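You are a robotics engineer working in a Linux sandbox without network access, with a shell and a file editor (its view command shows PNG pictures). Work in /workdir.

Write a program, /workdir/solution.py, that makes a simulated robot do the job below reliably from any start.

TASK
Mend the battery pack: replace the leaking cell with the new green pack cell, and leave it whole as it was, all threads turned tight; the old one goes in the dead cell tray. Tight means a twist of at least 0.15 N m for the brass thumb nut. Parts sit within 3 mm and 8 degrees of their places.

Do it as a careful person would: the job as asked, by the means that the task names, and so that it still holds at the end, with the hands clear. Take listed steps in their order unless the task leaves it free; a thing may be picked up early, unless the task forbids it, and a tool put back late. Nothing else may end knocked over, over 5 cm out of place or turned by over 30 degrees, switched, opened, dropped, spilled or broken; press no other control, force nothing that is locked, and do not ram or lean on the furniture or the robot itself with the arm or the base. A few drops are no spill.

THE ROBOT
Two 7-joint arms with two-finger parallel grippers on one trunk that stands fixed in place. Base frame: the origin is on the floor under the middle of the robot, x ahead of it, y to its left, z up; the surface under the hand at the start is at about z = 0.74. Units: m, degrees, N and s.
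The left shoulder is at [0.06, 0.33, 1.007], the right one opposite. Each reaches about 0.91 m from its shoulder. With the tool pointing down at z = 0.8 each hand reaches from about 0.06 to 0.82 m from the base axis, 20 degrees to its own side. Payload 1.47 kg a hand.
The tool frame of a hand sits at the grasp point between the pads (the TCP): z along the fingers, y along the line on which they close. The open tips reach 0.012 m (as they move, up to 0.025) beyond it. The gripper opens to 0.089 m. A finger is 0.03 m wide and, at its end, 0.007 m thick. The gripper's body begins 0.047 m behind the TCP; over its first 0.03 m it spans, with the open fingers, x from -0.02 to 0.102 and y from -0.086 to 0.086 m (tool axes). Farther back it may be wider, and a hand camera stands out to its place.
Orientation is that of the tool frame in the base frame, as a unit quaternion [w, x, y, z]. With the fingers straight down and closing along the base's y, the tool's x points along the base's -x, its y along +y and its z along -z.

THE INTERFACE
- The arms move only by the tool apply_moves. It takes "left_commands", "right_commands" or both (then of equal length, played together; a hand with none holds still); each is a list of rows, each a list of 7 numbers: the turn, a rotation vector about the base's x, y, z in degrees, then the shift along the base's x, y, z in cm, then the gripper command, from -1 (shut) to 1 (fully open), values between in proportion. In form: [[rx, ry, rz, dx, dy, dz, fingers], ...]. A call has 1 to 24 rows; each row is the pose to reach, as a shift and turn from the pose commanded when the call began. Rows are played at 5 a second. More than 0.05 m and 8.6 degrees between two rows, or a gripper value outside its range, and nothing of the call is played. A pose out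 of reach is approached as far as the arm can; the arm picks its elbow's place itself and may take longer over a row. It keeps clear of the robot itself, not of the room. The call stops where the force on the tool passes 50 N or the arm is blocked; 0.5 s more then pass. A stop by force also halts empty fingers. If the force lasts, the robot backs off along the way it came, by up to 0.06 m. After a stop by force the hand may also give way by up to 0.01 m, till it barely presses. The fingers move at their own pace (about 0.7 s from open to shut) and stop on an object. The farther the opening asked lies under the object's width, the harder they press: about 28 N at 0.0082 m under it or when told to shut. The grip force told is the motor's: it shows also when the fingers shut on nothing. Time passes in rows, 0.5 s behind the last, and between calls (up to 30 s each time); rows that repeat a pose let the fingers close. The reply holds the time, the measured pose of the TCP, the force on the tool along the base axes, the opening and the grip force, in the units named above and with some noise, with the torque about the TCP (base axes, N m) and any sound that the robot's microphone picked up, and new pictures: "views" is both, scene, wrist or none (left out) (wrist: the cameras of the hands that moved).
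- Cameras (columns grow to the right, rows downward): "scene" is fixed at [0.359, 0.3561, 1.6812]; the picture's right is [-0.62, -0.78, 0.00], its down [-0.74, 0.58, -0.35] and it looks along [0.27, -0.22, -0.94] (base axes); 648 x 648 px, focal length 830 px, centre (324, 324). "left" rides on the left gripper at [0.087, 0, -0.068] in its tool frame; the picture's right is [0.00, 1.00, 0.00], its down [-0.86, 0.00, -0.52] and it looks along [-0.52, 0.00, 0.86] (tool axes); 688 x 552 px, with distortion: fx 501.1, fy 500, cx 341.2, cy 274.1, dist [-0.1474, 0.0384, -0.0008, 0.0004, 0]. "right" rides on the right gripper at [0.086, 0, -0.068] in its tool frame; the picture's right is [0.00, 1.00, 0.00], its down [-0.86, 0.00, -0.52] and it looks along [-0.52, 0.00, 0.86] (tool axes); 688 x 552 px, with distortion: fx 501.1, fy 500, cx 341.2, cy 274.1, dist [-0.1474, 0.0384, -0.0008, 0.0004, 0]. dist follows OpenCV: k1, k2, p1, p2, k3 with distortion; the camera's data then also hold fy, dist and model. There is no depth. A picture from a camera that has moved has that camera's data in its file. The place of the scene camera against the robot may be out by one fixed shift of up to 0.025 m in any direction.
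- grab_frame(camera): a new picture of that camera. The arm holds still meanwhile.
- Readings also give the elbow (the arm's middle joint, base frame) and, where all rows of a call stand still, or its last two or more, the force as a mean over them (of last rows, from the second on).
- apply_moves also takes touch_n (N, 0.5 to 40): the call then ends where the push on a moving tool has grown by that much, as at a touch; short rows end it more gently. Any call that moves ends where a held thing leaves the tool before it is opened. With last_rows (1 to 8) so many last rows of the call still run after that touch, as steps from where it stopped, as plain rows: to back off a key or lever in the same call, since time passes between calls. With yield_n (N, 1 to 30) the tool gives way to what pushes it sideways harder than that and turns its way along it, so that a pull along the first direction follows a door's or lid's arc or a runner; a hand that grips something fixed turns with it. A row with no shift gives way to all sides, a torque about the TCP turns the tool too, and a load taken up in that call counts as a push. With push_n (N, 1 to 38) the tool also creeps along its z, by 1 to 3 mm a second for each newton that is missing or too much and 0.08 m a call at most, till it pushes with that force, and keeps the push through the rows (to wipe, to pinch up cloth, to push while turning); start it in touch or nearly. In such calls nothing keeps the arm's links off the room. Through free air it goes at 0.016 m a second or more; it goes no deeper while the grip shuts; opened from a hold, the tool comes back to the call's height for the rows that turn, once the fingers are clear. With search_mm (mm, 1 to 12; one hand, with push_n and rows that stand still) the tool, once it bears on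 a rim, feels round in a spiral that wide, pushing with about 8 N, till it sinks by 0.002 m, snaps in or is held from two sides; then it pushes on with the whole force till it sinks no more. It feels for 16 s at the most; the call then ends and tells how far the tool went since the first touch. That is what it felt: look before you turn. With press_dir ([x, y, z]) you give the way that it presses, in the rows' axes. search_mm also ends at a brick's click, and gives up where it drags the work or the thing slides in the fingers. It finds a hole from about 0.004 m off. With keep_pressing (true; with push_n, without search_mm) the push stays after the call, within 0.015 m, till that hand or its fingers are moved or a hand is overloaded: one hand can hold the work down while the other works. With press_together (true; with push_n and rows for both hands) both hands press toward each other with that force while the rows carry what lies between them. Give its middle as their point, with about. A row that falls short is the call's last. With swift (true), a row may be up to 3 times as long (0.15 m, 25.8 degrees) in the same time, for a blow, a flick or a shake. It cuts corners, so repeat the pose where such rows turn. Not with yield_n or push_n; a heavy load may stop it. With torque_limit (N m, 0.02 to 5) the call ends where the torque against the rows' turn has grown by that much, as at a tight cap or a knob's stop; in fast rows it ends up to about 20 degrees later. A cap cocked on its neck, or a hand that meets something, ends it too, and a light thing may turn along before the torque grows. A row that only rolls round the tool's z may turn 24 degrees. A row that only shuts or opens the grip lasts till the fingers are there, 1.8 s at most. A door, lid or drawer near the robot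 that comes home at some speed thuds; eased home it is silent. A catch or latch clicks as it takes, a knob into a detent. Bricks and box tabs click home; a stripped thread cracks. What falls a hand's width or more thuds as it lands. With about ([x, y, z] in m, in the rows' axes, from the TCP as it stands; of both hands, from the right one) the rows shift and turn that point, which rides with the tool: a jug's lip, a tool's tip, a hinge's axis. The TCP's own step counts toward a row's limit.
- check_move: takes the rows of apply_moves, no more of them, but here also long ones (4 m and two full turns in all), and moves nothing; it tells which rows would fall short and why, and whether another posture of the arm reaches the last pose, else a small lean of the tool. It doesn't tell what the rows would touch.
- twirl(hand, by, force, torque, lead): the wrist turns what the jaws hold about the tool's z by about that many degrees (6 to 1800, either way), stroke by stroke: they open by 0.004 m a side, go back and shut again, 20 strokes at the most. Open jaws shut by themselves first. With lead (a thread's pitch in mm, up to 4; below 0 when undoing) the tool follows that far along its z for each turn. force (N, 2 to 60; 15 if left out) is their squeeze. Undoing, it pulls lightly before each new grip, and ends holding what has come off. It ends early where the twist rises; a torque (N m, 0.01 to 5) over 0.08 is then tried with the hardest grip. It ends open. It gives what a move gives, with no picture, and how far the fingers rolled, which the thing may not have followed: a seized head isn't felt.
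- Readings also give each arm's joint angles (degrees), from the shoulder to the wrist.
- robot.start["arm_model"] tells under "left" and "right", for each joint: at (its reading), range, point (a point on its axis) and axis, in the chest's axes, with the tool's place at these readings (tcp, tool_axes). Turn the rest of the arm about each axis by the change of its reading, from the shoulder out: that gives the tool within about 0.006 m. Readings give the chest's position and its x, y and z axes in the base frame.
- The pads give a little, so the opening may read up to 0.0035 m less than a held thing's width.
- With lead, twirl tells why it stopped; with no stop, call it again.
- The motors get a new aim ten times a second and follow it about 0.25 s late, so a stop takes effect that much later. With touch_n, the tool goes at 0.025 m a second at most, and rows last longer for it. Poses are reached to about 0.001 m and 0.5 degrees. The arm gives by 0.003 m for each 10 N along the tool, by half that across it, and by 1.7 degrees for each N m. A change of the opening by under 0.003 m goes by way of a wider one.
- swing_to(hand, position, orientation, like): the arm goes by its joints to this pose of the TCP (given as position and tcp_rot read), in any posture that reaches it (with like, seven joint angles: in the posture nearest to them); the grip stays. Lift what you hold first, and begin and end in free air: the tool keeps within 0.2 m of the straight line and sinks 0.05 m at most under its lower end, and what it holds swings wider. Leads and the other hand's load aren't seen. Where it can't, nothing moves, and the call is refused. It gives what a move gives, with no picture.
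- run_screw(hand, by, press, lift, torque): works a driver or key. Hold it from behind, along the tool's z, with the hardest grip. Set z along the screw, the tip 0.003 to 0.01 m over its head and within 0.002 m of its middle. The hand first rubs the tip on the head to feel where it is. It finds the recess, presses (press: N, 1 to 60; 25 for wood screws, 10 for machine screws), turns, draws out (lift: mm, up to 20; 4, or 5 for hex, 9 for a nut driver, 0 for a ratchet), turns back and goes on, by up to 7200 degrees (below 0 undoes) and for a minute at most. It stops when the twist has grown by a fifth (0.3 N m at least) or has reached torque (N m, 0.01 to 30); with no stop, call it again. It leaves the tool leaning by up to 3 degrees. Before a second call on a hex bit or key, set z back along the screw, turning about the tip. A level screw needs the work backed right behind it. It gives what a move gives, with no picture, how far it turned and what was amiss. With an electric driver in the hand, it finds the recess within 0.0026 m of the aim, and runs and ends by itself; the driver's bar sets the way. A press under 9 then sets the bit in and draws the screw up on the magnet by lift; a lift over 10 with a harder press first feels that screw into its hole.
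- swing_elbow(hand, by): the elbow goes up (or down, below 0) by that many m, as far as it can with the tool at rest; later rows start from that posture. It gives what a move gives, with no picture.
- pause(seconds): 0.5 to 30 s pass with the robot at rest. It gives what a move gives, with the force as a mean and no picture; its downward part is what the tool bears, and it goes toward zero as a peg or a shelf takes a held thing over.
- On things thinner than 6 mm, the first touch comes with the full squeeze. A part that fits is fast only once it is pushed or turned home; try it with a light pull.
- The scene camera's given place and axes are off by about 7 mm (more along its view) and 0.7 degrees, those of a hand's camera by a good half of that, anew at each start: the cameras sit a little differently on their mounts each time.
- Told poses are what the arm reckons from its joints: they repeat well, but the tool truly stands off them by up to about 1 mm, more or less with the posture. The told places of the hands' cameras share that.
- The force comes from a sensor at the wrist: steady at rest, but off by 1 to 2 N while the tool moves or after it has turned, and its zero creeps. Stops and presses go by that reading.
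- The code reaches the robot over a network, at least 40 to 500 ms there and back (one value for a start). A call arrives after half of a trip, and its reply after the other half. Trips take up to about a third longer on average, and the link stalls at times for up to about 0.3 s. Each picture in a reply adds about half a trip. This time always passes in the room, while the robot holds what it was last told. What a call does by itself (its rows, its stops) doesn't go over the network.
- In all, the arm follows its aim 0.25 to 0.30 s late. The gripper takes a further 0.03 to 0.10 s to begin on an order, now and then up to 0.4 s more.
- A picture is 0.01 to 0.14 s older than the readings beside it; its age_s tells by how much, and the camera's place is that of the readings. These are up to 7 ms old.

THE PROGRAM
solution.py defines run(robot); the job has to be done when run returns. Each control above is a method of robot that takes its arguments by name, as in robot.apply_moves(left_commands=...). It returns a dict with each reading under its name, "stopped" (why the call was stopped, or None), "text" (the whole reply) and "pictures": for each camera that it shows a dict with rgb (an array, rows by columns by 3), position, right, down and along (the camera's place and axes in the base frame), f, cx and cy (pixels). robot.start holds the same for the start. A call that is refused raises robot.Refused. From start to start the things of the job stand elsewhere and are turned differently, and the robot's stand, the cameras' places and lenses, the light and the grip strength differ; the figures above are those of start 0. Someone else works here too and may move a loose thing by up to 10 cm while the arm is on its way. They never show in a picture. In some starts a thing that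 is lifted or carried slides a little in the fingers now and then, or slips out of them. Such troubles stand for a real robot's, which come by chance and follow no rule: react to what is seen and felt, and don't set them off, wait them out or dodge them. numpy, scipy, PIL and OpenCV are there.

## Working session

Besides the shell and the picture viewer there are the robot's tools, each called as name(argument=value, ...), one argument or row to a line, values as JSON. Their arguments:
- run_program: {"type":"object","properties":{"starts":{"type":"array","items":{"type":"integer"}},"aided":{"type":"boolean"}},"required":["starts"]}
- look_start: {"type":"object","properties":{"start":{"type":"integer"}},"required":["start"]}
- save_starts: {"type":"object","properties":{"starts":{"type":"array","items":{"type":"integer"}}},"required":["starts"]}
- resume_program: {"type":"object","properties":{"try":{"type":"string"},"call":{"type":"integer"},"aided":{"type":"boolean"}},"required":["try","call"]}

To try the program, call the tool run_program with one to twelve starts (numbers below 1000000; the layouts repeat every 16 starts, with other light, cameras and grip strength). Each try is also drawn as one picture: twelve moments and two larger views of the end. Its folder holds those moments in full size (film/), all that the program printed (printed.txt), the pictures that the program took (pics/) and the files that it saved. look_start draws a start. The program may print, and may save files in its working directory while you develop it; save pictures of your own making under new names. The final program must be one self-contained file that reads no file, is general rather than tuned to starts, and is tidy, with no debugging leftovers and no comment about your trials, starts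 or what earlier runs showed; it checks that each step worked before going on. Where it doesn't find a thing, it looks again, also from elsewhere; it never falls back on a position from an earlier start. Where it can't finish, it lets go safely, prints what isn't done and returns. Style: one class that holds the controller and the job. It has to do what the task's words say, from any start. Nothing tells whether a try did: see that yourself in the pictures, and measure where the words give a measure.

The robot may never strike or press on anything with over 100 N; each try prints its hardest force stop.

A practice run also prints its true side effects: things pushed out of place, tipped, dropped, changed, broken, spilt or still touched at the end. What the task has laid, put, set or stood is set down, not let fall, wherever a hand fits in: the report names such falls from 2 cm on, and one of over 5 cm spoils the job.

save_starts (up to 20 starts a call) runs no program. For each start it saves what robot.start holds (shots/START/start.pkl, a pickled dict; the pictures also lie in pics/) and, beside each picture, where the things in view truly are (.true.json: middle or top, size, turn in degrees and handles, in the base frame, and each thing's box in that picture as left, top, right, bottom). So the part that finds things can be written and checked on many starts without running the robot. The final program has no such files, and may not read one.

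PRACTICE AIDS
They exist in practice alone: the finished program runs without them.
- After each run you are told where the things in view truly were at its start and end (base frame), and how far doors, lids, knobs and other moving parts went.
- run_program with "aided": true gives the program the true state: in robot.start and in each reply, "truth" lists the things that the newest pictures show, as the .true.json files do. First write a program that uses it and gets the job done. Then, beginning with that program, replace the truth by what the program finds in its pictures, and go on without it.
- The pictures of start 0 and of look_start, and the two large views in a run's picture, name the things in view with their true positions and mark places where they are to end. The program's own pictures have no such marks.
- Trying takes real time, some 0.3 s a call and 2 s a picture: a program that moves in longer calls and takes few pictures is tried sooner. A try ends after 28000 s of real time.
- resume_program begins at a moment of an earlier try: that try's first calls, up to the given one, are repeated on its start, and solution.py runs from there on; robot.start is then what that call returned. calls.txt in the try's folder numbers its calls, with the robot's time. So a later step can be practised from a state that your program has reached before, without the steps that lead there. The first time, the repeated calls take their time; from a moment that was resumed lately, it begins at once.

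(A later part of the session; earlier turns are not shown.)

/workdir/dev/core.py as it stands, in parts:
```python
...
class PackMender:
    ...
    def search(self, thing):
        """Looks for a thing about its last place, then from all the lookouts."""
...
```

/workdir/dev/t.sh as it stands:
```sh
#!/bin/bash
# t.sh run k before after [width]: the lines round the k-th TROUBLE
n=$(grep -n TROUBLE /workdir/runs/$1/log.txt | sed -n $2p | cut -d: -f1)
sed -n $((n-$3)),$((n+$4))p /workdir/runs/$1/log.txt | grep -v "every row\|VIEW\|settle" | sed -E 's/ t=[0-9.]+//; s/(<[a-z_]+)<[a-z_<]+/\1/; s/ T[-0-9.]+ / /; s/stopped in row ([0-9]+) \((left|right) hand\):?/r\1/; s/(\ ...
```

```bash
cd /workdir; dev/t.sh 036_start45 1 14 75 | cut -c1-230
```

```text
355 move<creep [7, 2.5] r[0.4266 0.0051 0.7817 | -60.0 0.0 50.0] F[-0.1, -0.1, -0.3] w0.0 j53,17,-8,137,-156,25,79
356 feel<hold_down [21, 3] r[0.4272 0.0060 0.7725 | -60.0 0.0 50.0] F[0.7, 1.7, 0.5] w0.0 j52,19,-7,136,-156,26,80 STOP r11
357 hold_down<pick_up [6, 30, [0, 0, -1], True] r[0.4291 0.0093 0.7682 | -60.0 0.3 51.2] F[-5.2, -1.5, 32.6] w0.0 j52,20,-7,136,-157,28,81
   chose [0.4983 0.0539 0.7840 | 69.0 0.0 0.0] [0.015  0.0146]
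359 move<travel [3] l[0.4985 0.0545 0.8488 | 69.1 -0.1 0.2] F[1.6, 0.6, -0.6] w0.0221 sw25 j84,30,-57,114,31,54,-100
   fit pack(table) v[40] [0.4987 0.0541 0.7407 | -111.1 0.0 0.0] sup 0.90 seen 0.87 d [-0.0004 0.0002 0.0000 | -0.1 0.0 0.0]
361 move<creep [14, 2.5] l[0.4991 0.0536 0.7840 | 68.8 0.1 -0.2] F[0.0, 0.0, 0.0] w0.0221 sw27 j78,36,-50,115,39,46,-105
   fit pack(table) v[41] [0.4990 0.0542 0.7407 | -111.2 0.0 0.0] sup 0.61 seen 0.57 d [-0.0001 0.0003 0.0000 | -0.1 0.0 0.0]
363 load<grip pause[0.5] l[0.4990 0.0535 0.7841 | 68.8 0.1 -0.2] F[0.0, 0.2, -0.1] w0.0221 sw27 j78,36,-50,115,39,46,-105
364 fingers<grip [2] l[0.4986 0.0536 0.7842 | 68.8 0.1 -0.2] F[0.1, 0.6, -0.1] w0.0185 sw28 j79,37,-51,115,40,47,-106
365 feel<pick_up [17, 20] l[0.4986 0.0538 0.8016 | 68.8 0.1 -0.2] F[-0.1, 0.0, 0.2] w0.0 sw27 j80,35,-52,115,38,48,-104 STOP r16 the held thing left the tool; the commanded pose is now the measured on
TROUBLE the leaking cell slipped out of the fingers
366 fingers<recover [2] l[0.4986 0.0536 0.8014 | 68.8 0.1 -0.2] F[-0.2, 0.0, 0.1] w0.0039 sw27 j80,35,-52,115,38,48,-104
367 move<recover [12] l[0.4985 0.0534 0.9105 | 68.8 -0.0 -0.2] F[-0.2, -0.1, 0.0] w0.0039 sw23 j89,25,-64,110,26,60,-97
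368 let_up<recover [9] r[0.4265 0.0052 0.7968 | -60.0 0.2 49.9] F[-0.1, -0.3, -0.1] w0.0 j52,15,-7,137,-154,23,76
369 move<let_up [6] r[0.3399 -0.0441 0.8959 | -60.1 -0.2 50.3] F[-0.3, 0.0, -0.6] w0.0 j48,-20,-5,158,-125,14,43
370 move<let_up [14] r[0.4202 -0.3597 1.0609 | -100.1 -0.1 0.1] F[-0.2, -0.3, -0.6] w0.0 j50,-33,-41,123,-21,84,-64
371 fingers<in_tray [2] l[0.4990 0.0534 0.9101 | 68.8 0.1 -0.2] F[-0.1, 0.1, -0.1] w0.0596 sw23 j89,25,-63,110,26,60,-97
372 move<travel [20] l[0.6586 0.3967 0.8909 | -165.1 19.8 0.0] F[-2.4, -1.4, 0.8] w0.0596 sw45 j56,46,-73,109,60,47,-28
   fit dead cell tray(table) v[42] [0.6560 0.3958 0.7407 | 90.1 0.0 0.0] sup 0.66 seen 0.88 d [-0.0002 0.0006 0.0000 | 0.1 0.0 0.0]
   share 0.00
374 move<travel [14] l[0.5178 0.0592 0.9413 | -164.8 0.4 -0.2] F[-2.1, -0.8, 0.8] w0.0596 sw50 j95,46,-85,102,47,78,15
376 move<travel [12] l[0.5097 0.0371 0.9404 | 119.9 -0.4 -0.0] F[-1.5, -0.4, 0.6] w0.0596 sw36 j92,35,-73,102,35,71,-50
378 move<travel [24] l[0.4941 0.0747 0.9412 | -75.0 0.3 0.2] F[-0.3, -0.2, 0.0] w0.0596 sw67 j100,60,-98,107,58,88,96
   locate leaking cell v[43, 44, 45] [0.4947 0.0473 0.7651 | 70.0 3.8 0.0] 28 ['0.81/1.00/152'] [([0.496, 0.051, 0.764], -110.0, 4)]
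380 fingers<reach_for [2] l[0.4940 0.0744 0.9411 | -75.2 0.2 0.1] F[-0.2, -0.5, -0.2] w0.0227 sw67 j100,60,-98,107,58,88,96 cpu6.0
   chose [0.4969 0.0533 0.7868 | -110.0 -3.8 0.0] [-0.0018 -0.0021 -0.0024 -0.0024]
382 tuck<move swing_elbow['left', 0.0886] l[0.4939 0.0744 0.9409 | -75.0 0.2 0.0] F[-0.2, -0.2, -0.1] w0.0227 sw35 j100,32,-82,110,34,69,111
383 move<travel [7] l[0.4970 0.0527 0.8705 | -109.9 -3.8 -0.2] F[-1.2, -0.4, 0.5] w0.0227 sw28 j88,31,-65,113,38,58,76
384 move<travel [2] l[0.4968 0.0534 0.8568 | -110.2 -3.9 0.2] F[-1.3, -0.5, 0.8] w0.0227 sw29 j87,32,-63,114,39,56,74
385 move<travel [3, 8] l[0.4971 0.0534 0.8518 | -110.1 -3.8 0.3] F[0.0, 0.1, 0.2] w0.0227 sw29 j87,32,-62,114,40,56,74
   fit leaking cell(table) v[46] [0.4963 0.0513 0.7557 | 70.0 3.6 0.0] sup 0.77 seen 0.97 d [-0.0000 -0.0001 0.0001 | 0.0 -0.2 -0.0]
387 move<creep [14, 2.5] l[0.4967 0.0536 0.7869 | -109.7 -3.5 -0.2] F[0.0, -0.1, 0.0] w0.0227 sw31 j82,39,-56,115,48,51,70
   fit leaking cell(table) v[47] [0.4963 0.0513 0.7560 | 69.8 3.5 0.0] sup 0.78 seen 0.62 d [-0.0000 -0.0001 0.0003 | -0.2 -0.1 0.0]
389 load<grip pause[0.5] l[0.4967 0.0535 0.7870 | -109.7 -3.5 -0.2] F[-0.2, -0.2, 0.0] w0.0227 sw31 j82,39,-56,115,48,51,70
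390 fingers<grip [2] l[0.4967 0.0535 0.7871 | -109.8 -3.5 -0.2] F[0.2, -0.3, 0.1] w0.0185 sw31 j82,39,-56,115,48,51,70
391 feel<pick_up [17, 20] l[0.4964 0.0533 0.8070 | -109.7 -3.5 -0.2] F[-0.1, 0.0, -3.9] w0.0185 sw31 j84,37,-58,115,45,52,71
392 load<pick_up pause[0.5] l[0.4964 0.0534 0.8069 | -109.7 -3.5 -0.2] F[-0.1, -0.1, -4.0] w0.0185 sw31 j84,37,-58,115,45,52,71
393 move<creep [5, 2.5] l[0.4967 0.0531 0.7873 | -109.7 -3.5 -0.2] F[0.2, 0.4, -3.0] w0.0185 sw31 j82,39,-55,115,47,50,70 STOP r5 
394 move<creep [2, 2.5] l[0.4966 0.0528 0.7873 | -109.7 -3.5 -0.2] F[-0.1, -0.2, -3.1] w0.0185 sw31 j82,39,-55,115,47,50,70
395 fingers<release [2] l[0.4966 0.0528 0.7873 | -109.7 -3.5 -0.2] F[0.2, 0.0, 0.1] w0.0224 sw31 j82,39,-55,115,47,50,70
TROUBLE the leaking cell does not come off
396 move<recover [16] l[0.4963 0.0537 0.9301 | -109.8 -3.5 -0.2] F[0.1, 0.1, -0.2] w0.0224 sw26 j92,26,-70,109,31,65,80
397 fingers<in_tray [2] l[0.4964 0.0537 0.9301 | -109.7 -3.5 -0.2] F[0.1, -0.1, -0.2] w0.0605 sw26 j92,26,-70,109,31,65,80
398 tuck<move swing_elbow['left', -0.0653] l[0.4965 0.0536 0.9303 | -109.7 -3.5 -0.1] F[0.0, -0.6, -0.1] w0.0605 sw52 j99,47,-88,107,52,79,67
399 move<travel [13] l[0.6458 0.3697 0.8946 | -161.1 18.1 -0.4] F[-0.9, -1.3, 0.0] w0.0605 sw40 j60,41,-72,112,50,45,-16
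400 tuck<move swing_elbow['left', -0.0315] l[0.6460 0.3696 0.8950 | -161.1 18.3 -0.5] F[-0.8, -1.4, 0.0] w0.0605 sw52 j64,52,-80,110,62,53,-21
401 move<travel [2] l[0.6581 0.3973 0.8913 | -164.6 19.8 0.4] F[-1.0, -1.5, 0.1] w0.0605 sw50 j58,51,-77,109,65,51,-30
   fit dead cell tray(table) v[48] [0.6561 0.3958 0.7407 | 90.1 0.0 0.0] sup 0.68 seen 0.92 d [0.0000 -0.0002 0.0000 | -0.1 0.0 0.0]
   share 0.00
403 fingers<reach_for [2] l[0.6583 0.3967 0.8915 | -164.6 19.8 0.4] F[-1.1, -1.4, 0.1] w0.0224 sw50 j58,51,-77,109,65,51,-30
   chose [0.4965 0.0525 0.7874 | 70.3 3.5 0.2] [-0.0018 -0.0019 -0.0022 -0.0023]
405 move<travel [20] l[0.4961 0.0523 0.8705 | 70.1 3.7 0.1] F[0.9, 0.3, -0.5] w0.0224 sw29 j89,32,-66,113,38,59,-105
406 move<travel [2] l[0.4965 0.0529 0.8561 | 70.2 3.2 0.2] F[1.2, 0.2, -0.7] w0.0224 sw30 j88,33,-64,113,39,57,-105
407 move<travel [2, 8] l[0.4963 0.0523 0.8520 | 70.2 3.8 0.2] F[-0.1, 0.3, 0.0] w0.0224 sw30 j87,33,-63,114,40,57,-106
   fit leaking cell(table) v[49] [0.4957 0.0504 0.7562 | 70.3 3.5 0.2] sup 0.88 seen 0.87 d [-0.0003 -0.0001 0.0000 | 0.0 0.0 -0.0]
409 move<creep [14, 2.5] l[0.4963 0.0527 0.7881 | 70.2 3.3 0.3] F[0.1, -0.1, 0.1] w0.0224 sw32 j82,39,-56,115,47,51,-110
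   fit leaking cell(table) v[50] [0.4954 0.0500 0.7564 | 70.1 3.5 0.2] sup 0.67 seen 0.57 d [-0.0004 0.0002 0.0002 | -0.3 0.0 0.0]
412 load<grip pause[0.5] l[0.4961 0.0514 0.7872 | 70.2 3.8 0.2] F[-0.1, 0.1, 0.1] w0.0224 sw31 j82,39,-55,115,48,51,-110
413 fingers<grip [2] l[0.4965 0.0513 0.7872 | 70.2 3.8 0.2] F[-0.1, 0.0, 0.0] w0.0185 sw31 j82,39,-55,115,48,51,-110
414 feel<pick_up [17, 20] l[0.4964 0.0510 0.8070 | 70.2 3.8 0.2] F[0.1, 0.1, -3.9] w0.0185 sw30 j83,37,-57,115,45,52,-109
415 load<pick_up pause[0.5] l[0.4965 0.0511 0.8069 | 70.2 3.8 0.2] F[0.1, 0.1, -3.8] w0.0185 sw30 j83,37,-57,115,45,52,-109
416 move<creep [5, 2.5] l[0.4963 0.0512 0.7877 | 70.2 3.8 0.2] F[-0.2, -0.2, -3.8] w0.0185 sw32 j82,39,-56,115,48,51,-111
417 fingers<release [2] l[0.4962 0.0512 0.7878 | 70.2 3.8 0.2] F[0.1, -0.2, -0.2] w0.0221 sw32 j82,39,-56,115,48,51,-111
TROUBLE the leaking cell does not come off
418 move<recover [18] l[0.4969 0.0517 0.9509 | 70.2 3.8 0.2] F[0.2, 0.0, -0.2] w0.0221 sw25 j93,25,-72,107,30,68,-98
419 fingers<in_tray [2] l[0.4969 0.0517 0.9509 | 70.2 3.8 0.2] F[0.1, 0.0, -0.1] w0.0599 sw26 j93,25,-72,107,30,68,-98
420 move<travel [19] l[0.6582 0.3962 0.8916 | -165.0 19.6 -0.1] F[-2.1, -1.5, 0.9] w0.0599 sw49 j58,50,-76,109,63,50,-29
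   fit dead cell tray(table) v[51] [0.6558 0.3960 0.7407 | 90.1 0.0 0.0] sup 0.69 seen 0.93 d [0.0002 0.0003 -0.0000 | 0.1 0.0 0.0]
   share 0.00
422 fingers<reach_for [2] l[0.6582 0.3961 0.8916 | -165.0 20.0 0.1] F[-2.3, -1.6, 0.7] w0.0221 sw49 j58,49,-76,109,63,50,-29
   chose [0.4964 0.0516 0.7882 | 70.2 3.5 0.2] [-0.002  -0.0021 -0.0022 -0.0023]
424 move<travel [19] l[0.4961 0.0516 0.8706 | 70.4 3.3 0.2] F[0.2, -0.1, -0.2] w0.0221 sw28 j88,31,-64,113,37,58,-103
```

```bash
cd /workdir; dev/t.sh 036_start44 3 88 22 175 | grep -v "roll<rewind\|tuck<" | sed -E 's/ sw[0-9-]+ j[-0-9,]+//'
```

```text
   fit pack(table) v[83] [0.5495 0.0758 0.7411 | -100.0 0.0 0.0] sup 0.74 seen 0.49 d [0.0004 -0.0000 0.0000 | 0.1 0.0 0.0]
   fit studs(pack) v[83] [0.5495 0.0759 0.7411 | -100.0 0.0 0.0] sup 0.75 seen 0.50 d [-0.0001 -0.0001 0.0000 | 0.0 0.0 0.0]
668 feel<seat [20, 10] l[0.5614 0.1395 0.8364 | -164.9 0.3 0.2] F[0.0, 0.7, 0.2] w0.0235 cpu1.2 STOP r13
   gap of thumb nut: 5.32 mm
669 fingers<release [2] l[0.5614 0.1395 0.8364 | -164.9 0.3 0.2] F[0.1, 0.3, -0.1] w0.0363
   chose [0.5606 0.1389 0.8364 | -164.9 0.0 0.0] [0.015  0.0149 0.0149 0.0149]
671 move<travel [4] l[0.5610 0.1390 0.9009 | -164.9 0.3 -0.3] F[0.5, 0.1, -0.2] w0.0363
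   fit pack(table) v[84] [0.5496 0.0764 0.7411 | -99.9 0.0 0.0] sup 0.79 seen 0.81 d [-0.0005 0.0001 0.0000 | 0.0 0.0 0.0]
673 move<creep [14, 2.5] l[0.5602 0.1389 0.8365 | -164.9 -0.3 -0.2] F[-0.1, -0.1, 0.0] w0.0363
   fit pack(table) v[85] [0.5494 0.0760 0.7411 | -100.1 0.0 0.0] sup 0.69 seen 0.52 d [0.0005 -0.0002 0.0000 | -0.2 0.0 0.0]
678 twirl<screw twirl['left', 180, 60, 0.22, 0.8] l[0.5604 0.1404 0.8376 | 105.2 0.2 0.0] F[0.1, -0.6, 0.2] w0.0357
682 twirl<screw twirl['left', 180, 60, 0.22, 0.8] l[0.5606 0.1399 0.8383 | 105.0 -0.2 0.1] F[-0.1, -0.2, 0.3] w0.0357
686 twirl<screw twirl['left', 180, 60, 0.22, 0.8] l[0.5604 0.1413 0.8388 | 105.0 0.0 -0.2] F[-0.3, -0.2, 0.3] w0.0357
690 twirl<screw twirl['left', 180, 60, 0.22, 0.8] l[0.5608 0.1400 0.8388 | 104.9 -0.2 -0.0] F[0.0, -0.2, 0.5] w0.0357
694 twirl<screw twirl['left', 180, 60, 0.22, 0.8] l[0.5611 0.1424 0.8395 | 105.1 0.0 -0.3] F[-0.5, -0.1, 0.5] w0.0357
698 twirl<screw twirl['left', 180, 60, 0.22, 0.8] l[0.5606 0.1421 0.8403 | 104.8 -0.2 0.1] F[-0.2, -0.2, 0.4] w0.0353
701 twirl<screw twirl['left', 180, 60, 0.22, 0.8] l[0.5615 0.1448 0.8411 | 105.0 0.3 -0.2] F[-0.4, -0.3, 0.3] w0.0353
705 twirl<screw twirl['left', 180, 60, 0.22, 0.8] l[0.5607 0.1449 0.8403 | 118.7 -0.3 -0.1] F[-0.5, -0.1, 0.4] w0.0357
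709 twirl<screw twirl['left', 180, 60, 0.22, 0.8] l[0.5613 0.1441 0.8409 | 105.3 0.3 -0.0] F[-0.5, -0.1, 0.2] w0.0353
713 twirl<screw twirl['left', 180, 60, 0.22, 0.8] l[0.5611 0.1446 0.8405 | 104.7 -0.2 0.1] F[-0.4, -0.1, 0.5] w0.0353
717 twirl<screw twirl['left', 180, 60, 0.22, 0.8] l[0.5605 0.1442 0.8430 | -78.8 -0.2 0.1] F[-0.5, -0.4, 0.8] w0.0 STOP the grip shut on nothing
719 twirl<screw twirl['left', 180, 60, 0.22, 0.8] l[0.5605 0.1442 0.8430 | -74.9 -0.2 0.1] F[-0.8, -0.5, 0.5] w0.0 STOP the jaws are shut, and hol
721 twirl<screw twirl['left', 180, 60, 0.22, 0.8] l[0.5605 0.1442 0.8429 | -74.9 -0.2 0.1] F[-0.9, -0.4, 0.4] w0.0 STOP the jaws are shut, and hol
723 twirl<screw twirl['left', 180, 60, 0.22, 0.8] l[0.5605 0.1442 0.8430 | -74.9 -0.2 0.1] F[-1.1, -0.3, 0.5] w0.0 STOP the jaws are shut, and hol
725 twirl<screw twirl['left', 180, 60, 0.22, 0.8] l[0.5605 0.1442 0.8430 | -75.4 -0.2 0.1] F[-1.1, -0.2, 0.9] w0.0 STOP the jaws are shut, and hol
727 twirl<screw twirl['left', 180, 60, 0.22, 0.8] l[0.5605 0.1442 0.8430 | -74.9 -0.2 0.1] F[-0.9, -0.5, 0.5] w0.0 STOP the jaws are shut, and hol
729 twirl<screw twirl['left', 180, 60, 0.22, 0.8] l[0.5605 0.1442 0.8429 | -74.9 -0.2 0.1] F[-0.7, -0.3, 0.6] w0.0 STOP the jaws are shut, and hol
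731 twirl<screw twirl['left', 180, 60, 0.22, 0.8] l[0.5605 0.1442 0.8430 | -74.9 -0.2 0.1] F[-0.7, -0.5, 0.3] w0.0 STOP the jaws are shut, and hol
733 twirl<screw twirl['left', 180, 60, 0.22, 0.8] l[0.5605 0.1442 0.8429 | -75.5 -0.2 0.1] F[-0.8, -0.7, 0.5] w0.0 STOP the jaws are shut, and hol
735 twirl<screw twirl['left', 180, 60, 0.22, 0.8] l[0.5605 0.1442 0.8429 | -74.9 -0.2 0.1] F[-0.8, -0.7, 0.2] w0.0 STOP the jaws are shut, and hol
736 fingers<screw [2] l[0.5605 0.1442 0.8429 | -74.9 -0.2 0.1] F[-0.7, -0.6, 0.2] w0.0359
738 move<screw [3] l[0.5606 0.1442 0.8834 | -74.9 -0.3 0.2] F[-0.7, -0.8, 0.4] w0.0359
739 fingers<search [2] l[0.5606 0.1442 0.8834 | -74.9 -0.3 0.2] F[-0.8, -0.7, 0.4] w0.0601
740 move<travel [4] l[0.5442 0.0951 0.9409 | -74.9 -0.0 0.2] F[-0.4, -0.8, 0.7] w0.0601
   fit pack(table) v[86] [0.5499 0.0829 0.7411 | 79.8 0.0 0.0] sup 0.50 seen 0.99 d [-0.0069 -0.0007 0.0000 | 179.9 0.0 0.0]
   fit pack(table) v[86] [0.5494 0.0689 0.7411 | 171.7 0.0 0.0] sup 0.08 seen 0.99 d [0.0070 0.0013 0.0000 | -88.2 0.0 0.0]
   fit pack(table) v[86] [0.5477 0.0823 0.7411 | -100.1 0.0 0.0] sup 0.85 seen 0.99 d [-0.0059 -0.0028 0.0000 | -0.0 0.0 0.0]
   fit pack(table) v[86] [0.5478 0.0680 0.7411 | -9.4 0.0 0.0] sup 0.08 seen 1.00 d [0.0081 -0.0002 0.0000 | 90.7 0.0 0.0]
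   fit pack(table) v[86] [0.5477 0.0823 0.7411 | -100.1 0.0 0.0] sup 0.84 seen 0.99 d [-0.0059 -0.0028 0.0000 | -0.0 0.0 0.0]
   fit pack(table) v[86] [0.5499 0.0829 0.7411 | 79.8 0.0 0.0] sup 0.51 seen 0.99 d [-0.0069 -0.0007 0.0000 | 179.9 0.0 0.0]
   fit pack(table) v[86] [0.5499 0.0829 0.7411 | 79.8 0.0 0.0] sup 0.51 seen 0.99 d [-0.0069 -0.0007 0.0000 | 179.9 0.0 0.0]
   fit pack(table) v[86] [0.5477 0.0823 0.7411 | -100.1 0.0 0.0] sup 0.84 seen 0.99 d [-0.0059 -0.0028 0.0000 | -0.0 0.0 0.0]
TROUBLE the thumb nut does not get tight
742 move<recover [2] l[0.5443 0.0955 0.9408 | -74.9 -0.0 0.2] F[-0.5, -0.7, 0.7] w0.0601
743 fingers<reach_for [2] l[0.5443 0.0955 0.9408 | -74.9 -0.0 0.2] F[-0.7, -0.7, 0.8] w0.0359
   chose [0.5589 0.1453 0.8364 | -75.0 0.0 0.0] [0.015  0.0149 0.0149 0.0149]
745 move<travel [4] l[0.5595 0.1450 0.9013 | -75.0 0.2 -0.1] F[-0.9, -0.3, 0.5] w0.0359
   fit pack(table) v[87] [0.5475 0.0823 0.7411 | -100.1 0.0 0.0] sup 0.72 seen 0.76 d [-0.0000 -0.0001 0.0000 | -0.0 0.0 0.0]
749 move<creep [14, 2.5] l[0.5588 0.1460 0.8374 | -75.0 0.2 -0.1] F[0.2, 0.5, 0.1] w0.0359
   fit pack(table) v[88] [0.5482 0.0818 0.7411 | -100.1 0.0 0.0] sup 0.62 seen 0.56 d [0.0004 0.0008 0.0000 | 0.0 0.0 0.0]
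755 load<grip pause[0.5] l[0.5590 0.1446 0.8359 | 60.0 -0.2 0.4] F[-0.2, 0.7, 0.4] w0.0359
756 fingers<grip [2] l[0.5595 0.1444 0.8362 | 60.0 -0.2 0.3] F[1.9, -0.2, 1.2] w0.0239
757 load<comes_off pause[0.5] l[0.5595 0.1444 0.8361 | 60.0 -0.2 0.3] F[2.2, -0.5, 1.4] w0.0239
758 feel<comes_off [4, 4.41] l[0.5587 0.1453 0.8369 | 60.1 -0.2 0.4] F[1.0, 1.2, -2.3] w0.0239 STOP r4 
```

```bash
cd /workdir; sed -n 1046,1290p runs/036_start44/log.txt | grep -v "every row\|VIEW\|settle\|roll<rewind\|tuck<\|move<travel" | sed -E 's/ t=[0-9.]+//; s/(<[a-z_]+)<[a-z_<]+/\1/; s/ sw[0-9-]+ j[-0-9,]+//' | cut -c1-165 | head -120
```

```text
761 roll<unscrew [23, 0.12] l[0.5592 0.1439 0.8364 | -30.1 -0.5 0.3] F[-0.6, -0.4, 0.0] T-0.02 w0.0239
762 load<comes_off pause[0.5] l[0.5592 0.1439 0.8364 | -30.2 -0.5 0.3] F[0.0, -0.3, 0.0] T0.03 w0.0239
763 feel<comes_off [4, 3.5] l[0.5599 0.1443 0.8379 | -30.2 -0.6 0.4] F[0.1, 0.5, -2.8] T0.0 w0.0239 STOP stopped in row 4 (left hand): 
767 fingers<unscrew [2] l[0.5591 0.1422 0.8367 | -30.0 -0.2 0.4] F[0.2, 0.1, 0.3] T0.01 w0.0359
769 load<grip pause[0.5] l[0.5593 0.1419 0.8362 | 59.7 -0.2 0.4] F[0.4, 0.1, -0.2] T0.0 w0.0359
770 fingers<grip [2] l[0.5596 0.1418 0.8364 | 59.7 -0.2 0.4] F[1.6, -0.1, 0.1] T0.0 w0.0239
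771 load<comes_off pause[0.5] l[0.5596 0.1418 0.8364 | 59.7 -0.2 0.4] F[1.9, -0.1, 0.2] T-0.01 w0.0239
772 feel<comes_off [4, 4.0] l[0.5590 0.1422 0.8373 | 59.7 -0.2 0.6] F[-0.3, 0.7, -2.5] T-0.01 w0.0239 STOP stopped in row 4 (left hand): 
775 roll<unscrew [15, 0.12] l[0.5591 0.1409 0.8363 | -30.3 -0.3 0.2] F[-2.7, 0.4, 0.5] T-0.02 w0.0239
776 load<comes_off pause[0.5] l[0.5592 0.1409 0.8363 | -30.1 -0.3 0.2] F[-2.9, 0.6, 0.4] T-0.03 w0.0239
777 feel<comes_off [4, 4.27] l[0.5599 0.1410 0.8367 | -30.2 -0.4 0.1] F[0.0, 1.0, -1.9] T0.0 w0.0239 STOP stopped in row 4 (left hand): 
779 fingers<unscrew [2] l[0.5586 0.1409 0.8363 | -30.2 -0.2 0.3] F[-0.1, 0.3, 0.6] T0.01 w0.0357
781 load<grip pause[0.5] l[0.5587 0.1414 0.8361 | 59.9 -0.3 0.3] F[0.2, 0.3, -0.4] T0.0 w0.0357
782 fingers<grip [2] l[0.5593 0.1412 0.8367 | 59.9 -0.5 0.1] F[2.2, -0.4, 0.2] T0.0 w0.0239
783 load<comes_off pause[0.5] l[0.5592 0.1412 0.8367 | 59.9 -0.5 0.1] F[2.7, -0.5, 0.4] T0.01 w0.0239
784 feel<comes_off [4, 4.1899999999999995] l[0.5586 0.1418 0.8373 | 60.0 -0.4 0.3] F[0.4, 1.0, -2.2] T0.02 w0.0239 STOP stopped in row 4 (left hand): 
786 roll<unscrew [15, 0.12] l[0.5591 0.1408 0.8372 | -30.2 -0.3 0.3] F[-0.2, -0.2, -2.4] T0.01 w0.0239
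787 load<comes_off pause[0.5] l[0.5592 0.1408 0.8372 | -30.2 -0.3 0.2] F[-0.2, -1.0, -2.9] T-0.01 w0.0239
788 feel<comes_off [4, 3.5] l[0.5592 0.1414 0.8406 | -30.3 -0.4 0.5] F[-0.1, 0.1, -4.4] T-0.02 w0.0239
789 load<comes_off pause[0.5] l[0.5592 0.1414 0.8406 | -30.3 -0.4 0.5] F[0.1, 0.4, -4.0] T-0.01 w0.0239
792 fingers<unscrew [2] l[0.5585 0.1397 0.8355 | -30.1 -0.2 0.3] F[-0.4, -0.1, 0.1] T0.0 w0.0357
794 load<grip pause[0.5] l[0.5581 0.1392 0.8360 | 60.0 -0.2 0.3] F[0.5, 0.2, -0.1] T0.01 w0.0357
795 fingers<grip [2] l[0.5583 0.1390 0.8362 | 60.0 -0.2 0.1] F[1.0, -0.1, 0.1] T0.0 w0.0235
796 load<comes_off pause[0.5] l[0.5583 0.1390 0.8362 | 60.0 -0.2 0.1] F[1.1, -0.1, 0.4] T0.0 w0.0235
797 feel<comes_off [4, 4.05] l[0.5578 0.1400 0.8365 | 60.0 -0.2 0.3] F[-0.6, 0.5, -2.5] T-0.02 w0.0235 STOP stopped in row 4 (left hand): 
801 roll<unscrew [15, 0.12] l[0.5571 0.1381 0.8362 | -30.0 -0.1 0.1] F[-1.6, 0.5, 0.0] T0.02 w0.0235
802 load<comes_off pause[0.5] l[0.5572 0.1381 0.8362 | -30.1 -0.1 0.1] F[-1.3, -0.6, 0.0] T0.02 w0.0235
803 feel<comes_off [4, 3.7] l[0.5576 0.1388 0.8365 | -30.1 -0.1 0.1] F[-0.3, 1.1, -0.9] T-0.01 w0.0235 STOP stopped in row 4 (left hand): 
807 fingers<unscrew [2] l[0.5560 0.1366 0.8356 | -29.9 -0.2 0.1] F[0.1, 0.2, 0.4] T0.0 w0.0357
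809 load<grip pause[0.5] l[0.5563 0.1361 0.8354 | 60.3 -0.4 -0.1] F[0.7, 0.4, -0.1] T0.0 w0.0357
810 fingers<grip [2] l[0.5566 0.1362 0.8355 | 60.3 -0.4 -0.1] F[1.3, 0.0, 0.6] T0.0 w0.0235
811 load<comes_off pause[0.5] l[0.5566 0.1362 0.8355 | 60.3 -0.4 -0.1] F[1.5, -0.1, 0.8] T0.0 w0.0235
812 feel<comes_off [4, 4.28] l[0.5560 0.1368 0.8365 | 60.3 -0.4 0.0] F[0.8, 1.6, -2.6] T0.0 w0.0235 STOP stopped in row 4 (left hand): 
814 roll<unscrew [15, 0.12] l[0.5562 0.1349 0.8358 | -29.5 -0.2 -0.2] F[-3.4, 0.4, 0.8] T-0.03 w0.0235
815 load<comes_off pause[0.5] l[0.5563 0.1349 0.8358 | -29.5 -0.2 -0.2] F[-3.5, 0.6, 1.1] T-0.04 w0.0235
816 feel<comes_off [4, 4.65] l[0.5571 0.1363 0.8364 | -29.7 -0.1 -0.1] F[0.7, 1.3, -1.8] T-0.01 w0.0235 STOP stopped in row 4 (left hand): 
819 fingers<unscrew [2] l[0.5560 0.1339 0.8352 | -29.7 -0.2 -0.2] F[0.3, 0.1, 0.3] T0.0 w0.0357
821 load<grip pause[0.5] l[0.5556 0.1334 0.8353 | 60.3 -0.5 -0.3] F[0.5, 0.4, 0.1] T0.01 w0.0357
822 fingers<grip [2] l[0.5561 0.1331 0.8358 | 60.2 -0.5 -0.4] F[2.6, -0.6, 0.7] T0.0 w0.0235
823 load<comes_off pause[0.5] l[0.5560 0.1331 0.8358 | 60.2 -0.5 -0.4] F[2.7, -0.7, 0.9] T0.0 w0.0235
824 feel<comes_off [4, 4.15] l[0.5551 0.1337 0.8361 | 60.3 -0.3 -0.3] F[-0.3, 1.1, -2.5] T-0.01 w0.0235 STOP stopped in row 4 (left hand): 
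828 roll<unscrew [15, 0.12] l[0.5546 0.1314 0.8361 | -29.5 -0.4 -0.6] F[-2.8, 0.1, 0.7] T-0.02 w0.0231
829 load<comes_off pause[0.5] l[0.5547 0.1314 0.8361 | -29.5 -0.4 -0.6] F[-2.9, -0.2, 0.9] T-0.02 w0.0231
830 feel<comes_off [4, 4.32] l[0.5554 0.1317 0.8360 | -29.7 -0.5 -0.6] F[-0.4, 0.8, -1.6] T-0.01 w0.0231 STOP stopped in row 4 (left hand): 
832 fingers<unscrew [2] l[0.5544 0.1316 0.8361 | -29.7 -0.5 -0.6] F[-0.2, -0.1, 0.5] T-0.01 w0.0359
834 load<grip pause[0.5] l[0.5545 0.1318 0.8370 | 59.9 -0.6 -0.5] F[-0.2, 0.0, 0.1] T0.0 w0.0359
835 fingers<grip [2] l[0.5554 0.1317 0.8376 | 60.0 -0.7 -0.7] F[2.3, -1.0, 1.2] T0.01 w0.0231
836 load<comes_off pause[0.5] l[0.5554 0.1317 0.8376 | 59.9 -0.7 -0.7] F[2.4, -0.9, 1.2] T0.0 w0.0231
837 feel<comes_off [4, 4.64] l[0.5536 0.1315 0.8393 | 59.9 -0.9 -0.4] F[-0.6, -0.1, -3.5] T-0.01 w0.0231
838 load<comes_off pause[0.5] l[0.5541 0.1314 0.8395 | 59.9 -0.9 -0.4] F[-0.6, -0.3, -4.1] T-0.03 w0.0231
842 roll<unscrew [15, 0.12] l[0.5546 0.1310 0.8378 | -30.1 -0.5 -0.8] F[-0.3, 0.3, -0.7] T-0.01 w0.0231
843 load<comes_off pause[0.5] l[0.5546 0.1310 0.8379 | -30.3 -0.5 -0.8] F[-0.2, -0.2, -0.5] T-0.01 w0.0231
844 feel<comes_off [4, 3.5] l[0.5547 0.1314 0.8420 | -30.3 -0.4 -0.7] F[-0.4, 0.1, -0.4] T0.01 w0.0231
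845 load<comes_off pause[0.5] l[0.5546 0.1314 0.8418 | -30.3 -0.5 -0.8] F[-0.5, 0.1, -0.5] T0.01 w0.0231
846 feel<pick_up [17, 20] l[0.5549 0.1313 0.8621 | -30.3 -0.5 -0.8] F[0.4, 0.0, 0.1] T-0.01 w0.0231
847 load<pick_up pause[0.5] l[0.5549 0.1314 0.8618 | -30.3 -0.5 -0.8] F[0.5, -0.1, 0.3] T-0.01 w0.0231
848 move<pick_up [2] l[0.5550 0.1314 0.8640 | -30.3 -0.5 -0.8] F[0.4, 0.0, -0.1] T-0.01 w0.0231
   gauge thumb nut v89 [-0.0011 -0.0002 -0.0300 | -180.0 -1.0 0.0] d[ 1.8 -0.2 -0.9] sup 0.67 score 20/24
   chose [0.5810 0.2005 0.7711 | -105.0 -1.0 0.0] [0.0357 0.0356 0.0356 0.0356]
   gauge thumb nut v90 [0.0009 -0.0003 -0.0301 | -180.0 -0.0 -0.0] d[ 2.  -0.2 -0.1] sup 0.82 score 20/19
856 move<creep [6, 2.5] l[0.5813 0.2015 0.7858 | -105.0 -0.1 0.1] F[-0.7, -0.4, -0.3] T0.0 w0.0231
857 feel<set_down [22, 2.5] l[0.5812 0.2018 0.7715 | -105.0 -0.1 0.1] F[0.5, 0.2, 0.6] T0.01 w0.0231 STOP stopped in row 14 (left hand):
858 fingers<release [2] l[0.5815 0.2010 0.7714 | -105.0 -0.1 0.1] F[0.4, 0.3, 0.0] T0.0 w0.0359
859 move<set_down [4] l[0.5811 0.2016 0.8118 | -105.0 -0.1 0.1] F[0.5, 0.3, -0.2] T0.0 w0.0359
860 fingers<reach_for [2] l[0.5811 0.2017 0.8116 | -105.0 -0.1 0.1] F[0.4, 0.2, -0.1] T0.01 w0.0399
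   chose [0.5810 0.2010 0.7691 | 105.0 0.0 0.0] [0.0185 0.0138 0.0136 0.0135]
   fit thumb nut(table) v[91] [0.5798 0.2027 0.7411 | 74.8 0.0 0.0] sup 0.92 seen 1.00 d [0.0013 0.0016 0.0000 | -0.2 0.0 0.0]
870 move<creep [14, 2.5] l[0.5793 0.2031 0.7691 | 105.0 0.0 0.0] F[0.0, -0.2, 0.0] T0.0 w0.0399
   fit thumb nut(table) v[92] [0.5800 0.2031 0.7411 | 74.7 0.0 0.0] sup 0.85 seen 0.35 d [0.0004 -0.0001 0.0000 | -0.1 0.0 0.0]
872 load<grip pause[0.5] l[0.5794 0.2030 0.7693 | 105.0 0.0 0.0] F[0.1, -0.1, -0.2] T0.0 w0.0399
873 fingers<grip [2] l[0.5793 0.2030 0.7693 | 105.0 0.0 0.0] F[0.1, 0.0, -0.1] T0.0 w0.0235
874 feel<pick_up [17, 20] l[0.5791 0.2031 0.7888 | 105.0 0.0 0.0] F[0.3, -0.2, -0.6] T0.0 w0.0235
875 load<pick_up pause[0.5] l[0.5791 0.2031 0.7887 | 105.0 0.0 0.0] F[0.2, -0.1, -0.8] T0.0 w0.0235
876 move<pick_up [2] l[0.5796 0.2037 0.7998 | 105.0 0.0 0.0] F[-0.2, -0.1, -0.7] T0.01 w0.0235
   gauge thumb nut v93 [0.0014 0.0001 -0.0278 | -0.0 -1.0 0.0] d[1.4 0.1 0.4] sup 0.72 score 24/21
   fit pack(table) v[93] [0.5468 0.0758 0.7411 | -95.7 0.0 0.0] sup 0.37 seen 0.62 d [0.0062 -0.0003 0.0000 | 4.4 0.0 0.0]
   fit studs(pack) v[93] [0.5461 0.0743 0.7411 | -95.7 0.0 0.0] sup 0.11 seen 1.00 d [0.0015 -0.0006 -0.0000 | 0.0 0.0 0.0]
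882 move<creep [5, 2.5] l[0.5542 0.1397 0.8451 | -160.5 1.0 0.1] F[-0.3, -0.3, -0.4] T0.01 w0.0235
   gauge thumb nut v94 [0.0005 0.0003 -0.0271 | -0.0 -1.1 0.0] d[-0.9  0.2  0.7] sup 0.68 score 22/19
   fit pack(table) v[94] [0.5469 0.0771 0.7411 | -95.7 0.0 0.0] sup 0.34 seen 0.51 d [-0.0013 0.0000 0.0000 | 0.0 0.0 0.0]
   fit studs(pack) v[94] [0.5459 0.0777 0.7411 | -95.7 0.0 0.0] sup 0.04 seen 0.63 d [-0.0005 -0.0011 -0.0000 | 0.0 0.0 0.0]
885 feel<seat [20, 10] l[0.5542 0.1415 0.8368 | -160.5 0.9 0.4] F[-0.4, 0.2, 0.5] T-0.01 w0.0235 STOP stopped in row 13 (left hand):
886 move<seat [5] l[0.5537 0.1415 0.8616 | -160.5 1.0 0.4] F[0.0, -0.3, -0.3] T0.01 w0.0235
   gauge thumb nut v95 [0.0008 0.0004 -0.0269 | -0.0 -1.6 0.0] d[0.3 0.  0.2] sup 0.86 score 31/25
   fit pack(table) v[95] [0.5468 0.0766 0.7411 | -95.7 0.0 0.0] sup 0.30 seen 0.60 d [0.0005 -0.0001 0.0000 | 0.0 0.0 0.0]
   fit pack(table) v[95] [0.5467 0.0566 0.7411 | 84.2 0.0 0.0] sup 0.29 seen 0.64 d [0.0204 0.0018 0.0000 | 179.9 0.0 0.0]
   fit pack(table) v[95] [0.5424 0.0533 0.7411 | 178.3 0.0 0.0] sup 0.05 seen 0.54 d [0.0241 -0.0022 0.0000 | -86.0 0.0 0.0]
   fit pack(table) v[95] [0.5447 0.0559 0.7411 | -95.8 0.0 0.0] sup 0.35 seen 0.53 d [0.0213 -0.0001 0.0000 | -0.1 0.0 0.0]
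   fit pack(table) v[95] [0.5456 0.0512 0.7411 | -4.4 0.0 0.0] sup 0.04 seen 0.48 d [0.0259 0.0013 0.0000 | 91.3 0.0 0.0]
   fit pack(table) v[95] [0.5447 0.0559 0.7411 | -95.8 0.0 0.0] sup 0.35 seen 0.53 d [0.0213 -0.0001 0.0000 | -0.1 0.0 0.0]
   fit pack(table) v[95] [0.5468 0.0566 0.7411 | 84.2 0.0 0.0] sup 0.27 seen 0.64 d [0.0204 0.0019 0.0000 | 179.9 0.0 0.0]
   fit pack(table) v[95] [0.5468 0.0566 0.7411 | 84.2 0.0 0.0] sup 0.27 seen 0.64 d [0.0204 0.0019 0.0000 | 179.9 0.0 0.0]
   fit pack(table) v[95] [0.5447 0.0559 0.7411 | -95.8 0.0 0.0] sup 0.35 seen 0.53 d [0.0213 -0.0002 0.0000 | -0.1 0.0 0.0]
TROUBLE the pack is not where it was
889 move<recover [8] l[0.5531 0.1409 0.9318 | -160.5 0.9 -0.1] F[-0.1, 0.1, -0.3] T-0.01 w0.0235 cpu1.8
   fit pack(table) v[96] [0.5411 0.0696 0.7411 | 84.4 0.0 0.0] sup 0.28 seen 0.92 d [0.0080 -0.0051 0.0000 | -179.9 0.0 0.0]
   fit pack(table) v[96] [0.5328 0.0612 0.7411 | 174.4 0.0 0.0] sup 0.34 seen 0.82 d [0.0172 -0.0125 0.0000 | -89.8 0.0 0.0]
   fit pack(table) v[96] [0.5415 0.0686 0.7411 | -95.6 0.0 0.0] sup 0.28 seen 0.87 d [0.0090 -0.0046 0.0000 | 0.1 0.0 0.0]
   fit pack(table) v[96] [0.5337 0.0615 0.7411 | -5.6 0.0 0.0] sup 0.25 seen 0.80 d [0.0168 -0.0116 0.0000 | 90.1 0.0 0.0]
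   fit pack(table) v[96] [0.5324 0.0575 0.7411 | 174.4 0.0 0.0] sup 0.41 seen 0.82 d [0.0209 -0.0125 0.0000 | -89.8 0.0 0.0]
   fit pack(table) v[96] [0.5331 0.0554 0.7411 | -5.6 0.0 0.0] sup 0.31 seen 0.78 d [0.0229 -0.0116 0.0000 | 90.1 0.0 0.0]
   fit pack(table) v[96] [0.5459 0.0681 0.7411 | -95.6 0.0 0.0] sup 0.85 seen 0.90 d [0.0090 -0.0001 0.0000 | 0.1 0.0 0.0]
   fit pack(table) v[96] [0.5481 0.0689 0.7411 | 84.4 0.0 0.0] sup 0.52 seen 0.93 d [0.0081 0.0020 0.0000 | -179.9 0.0 0.0]
   gauge thumb nut v97 [0.0009 0.0003 -0.0270 | -0.0 -2.0 0.0] d[ 0.  -0.  -0.1] sup 0.79 score 28/23
   chose [0.5607 0.2010 0.7681 | -105.0 2.0 0.0] [0.0353 0.0353 0.0352 0.0352]
   gauge thumb nut v98 [0.0011 0.0000 -0.0273 | -0.0 -2.6 0.0] d[ 0.3 -0.3 -0.3] sup 0.61 score 16/16
900 move<creep [6, 2.5] l[0.5606 0.2016 0.7820 | -105.1 2.8 0.1] F[0.0, 0.1, 0.2] T0.0 w0.0235
901 feel<set_down [22, 2.5] l[0.5609 0.2009 0.7689 | -105.1 2.8 0.1] F[0.3, 0.0, -1.2] T0.0 w0.0235 STOP stopped in row 13 (left hand):
902 fingers<release [2] l[0.5609 0.2012 0.7689 | -105.1 2.6 -0.2] F[0.0, -0.1, -0.3] T0.0 w0.0363
903 move<set_down [4] l[0.5608 0.2010 0.8085 | -105.1 2.6 -0.2] F[0.1, -0.1, -0.3] T0.0 w0.0363
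904 fingers<search [2] l[0.5611 0.2012 0.8091 | -105.1 2.6 -0.2] F[0.3, 0.2, -0.4] T0.0 w0.0596
   locate thumb nut v[99, 100, 101] [0.5601 0.2029 0.7508 | -57.6 -0.2 -1.1] 48 ['0.82/1.00/54'] [([0.561, 0.204, 0.747], 176.0, 0), ([0.579, 0.254, 0.747], 129.0, 0
914 fingers<reach_for [2] l[0.5712 0.1838 0.9413 | 120.3 -0.2 0.3] F[0.4, 0.1, -0.3] T0.01 w0.0397 cpu9.7
   chose [0.5600 0.2028 0.7691 | -87.6 0.0 0.0] [0.0298 0.0297 0.0204 0.0189]
   fit thumb nut(table) v[102] [0.5604 0.2024 0.7411 | -57.5 0.0 0.0] sup 0.63 seen 1.00 d [0.0005 0.0001 0.0000 | 0.1 0.0 0.0]
921 move<creep [15, 2.5] l[0.5604 0.2026 0.7694 | -87.2 -0.2 0.1] F[0.2, -0.2, -0.3] T0.0 w0.0397
   fit thumb nut(table) v[103] [0.5604 0.2024 0.7411 | -57.5 0.0 0.0] sup 0.00 seen 1.00 d [-0.0000 -0.0000 0.0000 | 0.0 0.0 0.0]
   share 0.00
TROUBLE the thumb nut is not where it was
923 move<recover [20] l[0.5604 0.2025 0.9509 | -87.2 -0.2 0.1] F[0.1, -0.1, -0.6] T0.0 w0.0397
```

```bash
cd /workdir; grep -n "^67[4-9] \|^68[0-9] \|^69[0-4] " runs/036_start44/log.txt | sed -E 's/ t=[0-9.]+//; s/(<[a-z_]+)<[a-z_<]+/\1/' | cut -c1-190; python - <<'EOF'
import re,glob,numpy as np
P=r' l\[(\S+) (\S+) (\S+) \|'
for f in sorted(glob.glob('/workdir/runs/03[46]*/log.txt')):
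    seq=[];out=[]
    for l in open(f):
        if 'twirl<screw' in l or 'roll<unscrew' in l: seq.append((l.split()[2][:1],*map(float,re.search(P,l).groups())))
        elif seq and ('== STEP' in l or 'TROUBLE' in l):
            a=np.array([s[1:] for s in seq])*1000
            if len(a)>4: out.append('%s%d xy%.0f z%+.1f'%(seq[0][0],len(a),np.linalg.norm(a[:,:2]-a[0,:2],axis=1).max(),a[-1,2]-a[0,2]))
            seq=[]
    print(f.split('/')[-2],out)
EOF
```

```text
946:674 VIEW 85 look<reach_for
948:675 tuck<rewind swing_elbow['left', -0.03201591806017142] l[0.5601 0.1394 0.8371 | -164.8 -0.2 -0.0] F[0.1, -0.2, -0.1] T0.0 w0.0363 sw39 j76,43,-66,108,46,60,6
949:676 tuck<rewind swing_elbow['left', -0.019995331253164696] l[0.5602 0.1393 0.8362 | -164.9 -0.3 -0.2] F[-0.1, -0.4, -0.2] T-0.01 w0.0363 sw45 j79,48,-70,108,51,64,3
950:677 roll<rewind [4] l[0.5605 0.1393 0.8364 | -74.9 -0.2 0.1] F[-0.7, -0.6, 0.4] T0.0 w0.0363 sw59 j83,59,-80,107,62,73,88
951:678 twirl<screw twirl['left', 180, 60, 0.22, 0.8] l[0.5604 0.1404 0.8376 | 105.2 0.2 0.0] F[0.1, -0.6, 0.2] T0.0 w0.0357 sw10 j45,24,-26,111,14,48,-64
952:679 tuck<rewind swing_elbow['left', -0.02538401530997443] l[0.5605 0.1406 0.8372 | 105.2 0.2 0.0] F[-0.5, -0.3, 0.3] T0.0 w0.0357 sw27 j68,34,-54,110,34,54,-77
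953:680 tuck<rewind swing_elbow['left', -0.012093713649685674] l[0.5603 0.1405 0.8372 | 105.2 0.2 0.0] F[0.0, -0.2, 0.1] T0.0 w0.0357 sw32 j72,37,-59,110,39,56,-80
954:681 roll<rewind [8] l[0.5605 0.1406 0.8371 | -75.1 0.2 0.0] F[-0.6, -0.9, -0.1] T0.0 w0.0357 sw62 j83,61,-82,106,64,75,87
955:682 twirl<screw twirl['left', 180, 60, 0.22, 0.8] l[0.5606 0.1399 0.8383 | 105.0 -0.2 0.1] F[-0.1, -0.2, 0.3] T0.01 w0.0357 sw11 j46,24,-28,111,14,49,-64
956:683 tuck<rewind swing_elbow['left', -0.025098827860011993] l[0.5607 0.1400 0.8383 | 105.0 -0.2 0.1] F[-0.1, -0.6, 0.2] T0.0 w0.0357 sw26 j68,33,-53,110,32,54,-76
957:684 tuck<rewind swing_elbow['left', -0.013194509550958862] l[0.5606 0.1400 0.8380 | 105.0 -0.2 0.1] F[-0.2, -0.2, 0.5] T0.01 w0.0357 sw31 j71,36,-58,109,37,56,-79
958:685 roll<rewind [8] l[0.5604 0.1398 0.8386 | -75.0 -0.2 0.1] F[-0.8, -0.3, 0.3] T0.0 w0.0357 sw60 j83,60,-81,107,63,74,87
959:686 twirl<screw twirl['left', 180, 60, 0.22, 0.8] l[0.5604 0.1413 0.8388 | 105.0 0.0 -0.2] F[-0.3, -0.2, 0.3] T-0.01 w0.0357 sw11 j46,24,-28,112,14,48,-64
960:687 tuck<rewind swing_elbow['left', -0.025201733065651193] l[0.5604 0.1413 0.8385 | 105.0 0.2 0.0] F[-0.5, -0.7, 0.0] T0.0 w0.0357 sw27 j69,34,-55,110,34,54,-77
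961:688 tuck<rewind swing_elbow['left', -0.011920081100395165] l[0.5604 0.1418 0.8379 | 105.0 0.2 0.0] F[-0.1, -0.3, 0.8] T0.0 w0.0357 sw33 j73,38,-61,109,40,57,-81
962:689 roll<rewind [9] l[0.5608 0.1418 0.8383 | -75.0 0.2 0.1] F[-0.6, -0.6, 0.7] T0.0 w0.0357 sw62 j83,62,-82,107,64,75,87
963:690 twirl<screw twirl['left', 180, 60, 0.22, 0.8] l[0.5608 0.1400 0.8388 | 104.9 -0.2 -0.0] F[0.0, -0.2, 0.5] T0.0 w0.0357 sw11 j47,24,-28,111,15,49,-64
964:691 tuck<rewind swing_elbow['left', -0.02494758544543832] l[0.5609 0.1400 0.8388 | 104.9 -0.1 0.1] F[-0.7, -0.5, 0.5] T0.0 w0.0357 sw26 j68,33,-53,110,33,54,-76
965:692 tuck<rewind swing_elbow['left', -0.01295266428452047] l[0.5608 0.1402 0.8386 | 104.9 -0.2 -0.0] F[-0.4, 0.0, 0.4] T0.0 w0.0357 sw31 j72,37,-59,109,38,56,-79
966:693 roll<rewind [9] l[0.5603 0.1402 0.8388 | -74.9 -0.1 -0.1] F[-0.9, -0.3, 0.5] T0.0 w0.0357 sw61 j83,60,-81,107,63,74,87
967:694 twirl<screw twirl['left', 180, 60, 0.22, 0.8] l[0.5611 0.1424 0.8395 | 105.1 0.0 -0.3] F[-0.5, -0.1, 0.5] T0.0 w0.0357 sw11 j46,24,-28,112,14,48,-64
034_start32 ['r9 xy1 z+4.3']
034_start33 ['r9 xy1 z+4.1', 'r9 xy1 z+4.9', 't14 xy2 z-2.3', 't14 xy3 z-3.7']
034_start35 ['r9 xy1 z+4.2', 'r13 xy2 z+4.5', 't14 xy3 z-2.9', 't14 xy4 z-2.5']
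034_start36 ['r9 xy1 z+4.4', 'r9 xy1 z+4.4', 't14 xy9 z-1.8', 't14 xy9 z-1.5']
034_start38 ['r9 xy1 z+4.2', 'r9 xy1 z+3.4']
034_start39 ['r9 xy1 z+4.6', 'r9 xy1 z+5.2', 't14 xy7 z-0.5', 't14 xy3 z-0.5']
034_start40 ['r12 xy2 z+6.4', 'r13 xy1 z+4.3', 't14 xy3 z-2.9', 't14 xy3 z-2.9']
034_start41 ['r9 xy1 z+4.7', 'r9 xy1 z+4.3', 't14 xy9 z-0.9', 't14 xy2 z-1.6']
034_start42 ['r9 xy1 z+4.7', 'r9 xy1 z+4.6', 't14 xy3 z-3.0', 't14 xy5 z-1.9']
034_start43 ['r9 xy1 z+4.5', 'r9 xy1 z+4.4', 't14 xy7 z-1.4', 't14 xy6 z-1.3']
034_start46 ['r9 xy1 z+4.4', 'r9 xy1 z+4.2', 't14 xy14 z-0.4', 't14 xy19 z+2.0']
034_start50 ['r9 xy1 z+3.6', 'r9 xy1 z+4.1', 't14 xy11 z-0.2', 't14 xy10 z-1.1']
036_start100 ['r9 xy1 z+4.2', 'r9 xy1 z+4.7', 't14 xy12 z-1.5', 't14 xy9 z-1.7']
036_start101 ['r12 xy1 z+4.1', 'r12 xy1 z+4.2', 't14 xy9 z-0.5', 't14 xy4 z-2.3']
036_start102 ['r9 xy2 z+4.3', 'r9 xy2 z+4.6']
036_start106 ['r11 xy1 z+4.1', 'r10 xy2 z+4.9', 't14 xy3 z-3.1', 't14 xy3 z-2.7']
036_start44 ['r9 xy1 z+4.9', 'r9 xy2 z+4.2', 't20 xy5 z+5.3', 'r7 xy14 z+1.4', 't14 xy5 z-0.4', 't14 xy4 z+1.9']
036_start45 ['r9 xy1 z+4.4', 'r9 xy1 z+4.5']
036_start47 ['r9 xy2 z+4.3', 'r9 xy2 z+4.7', 't14 xy9 z+0.0', 't14 xy3 z-0.9']
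036_start48 ['r9 xy1 z+4.3', 'r9 xy2 z+4.3', 't14 xy2 z-3.6', 't14 xy2 z-2.9']
```

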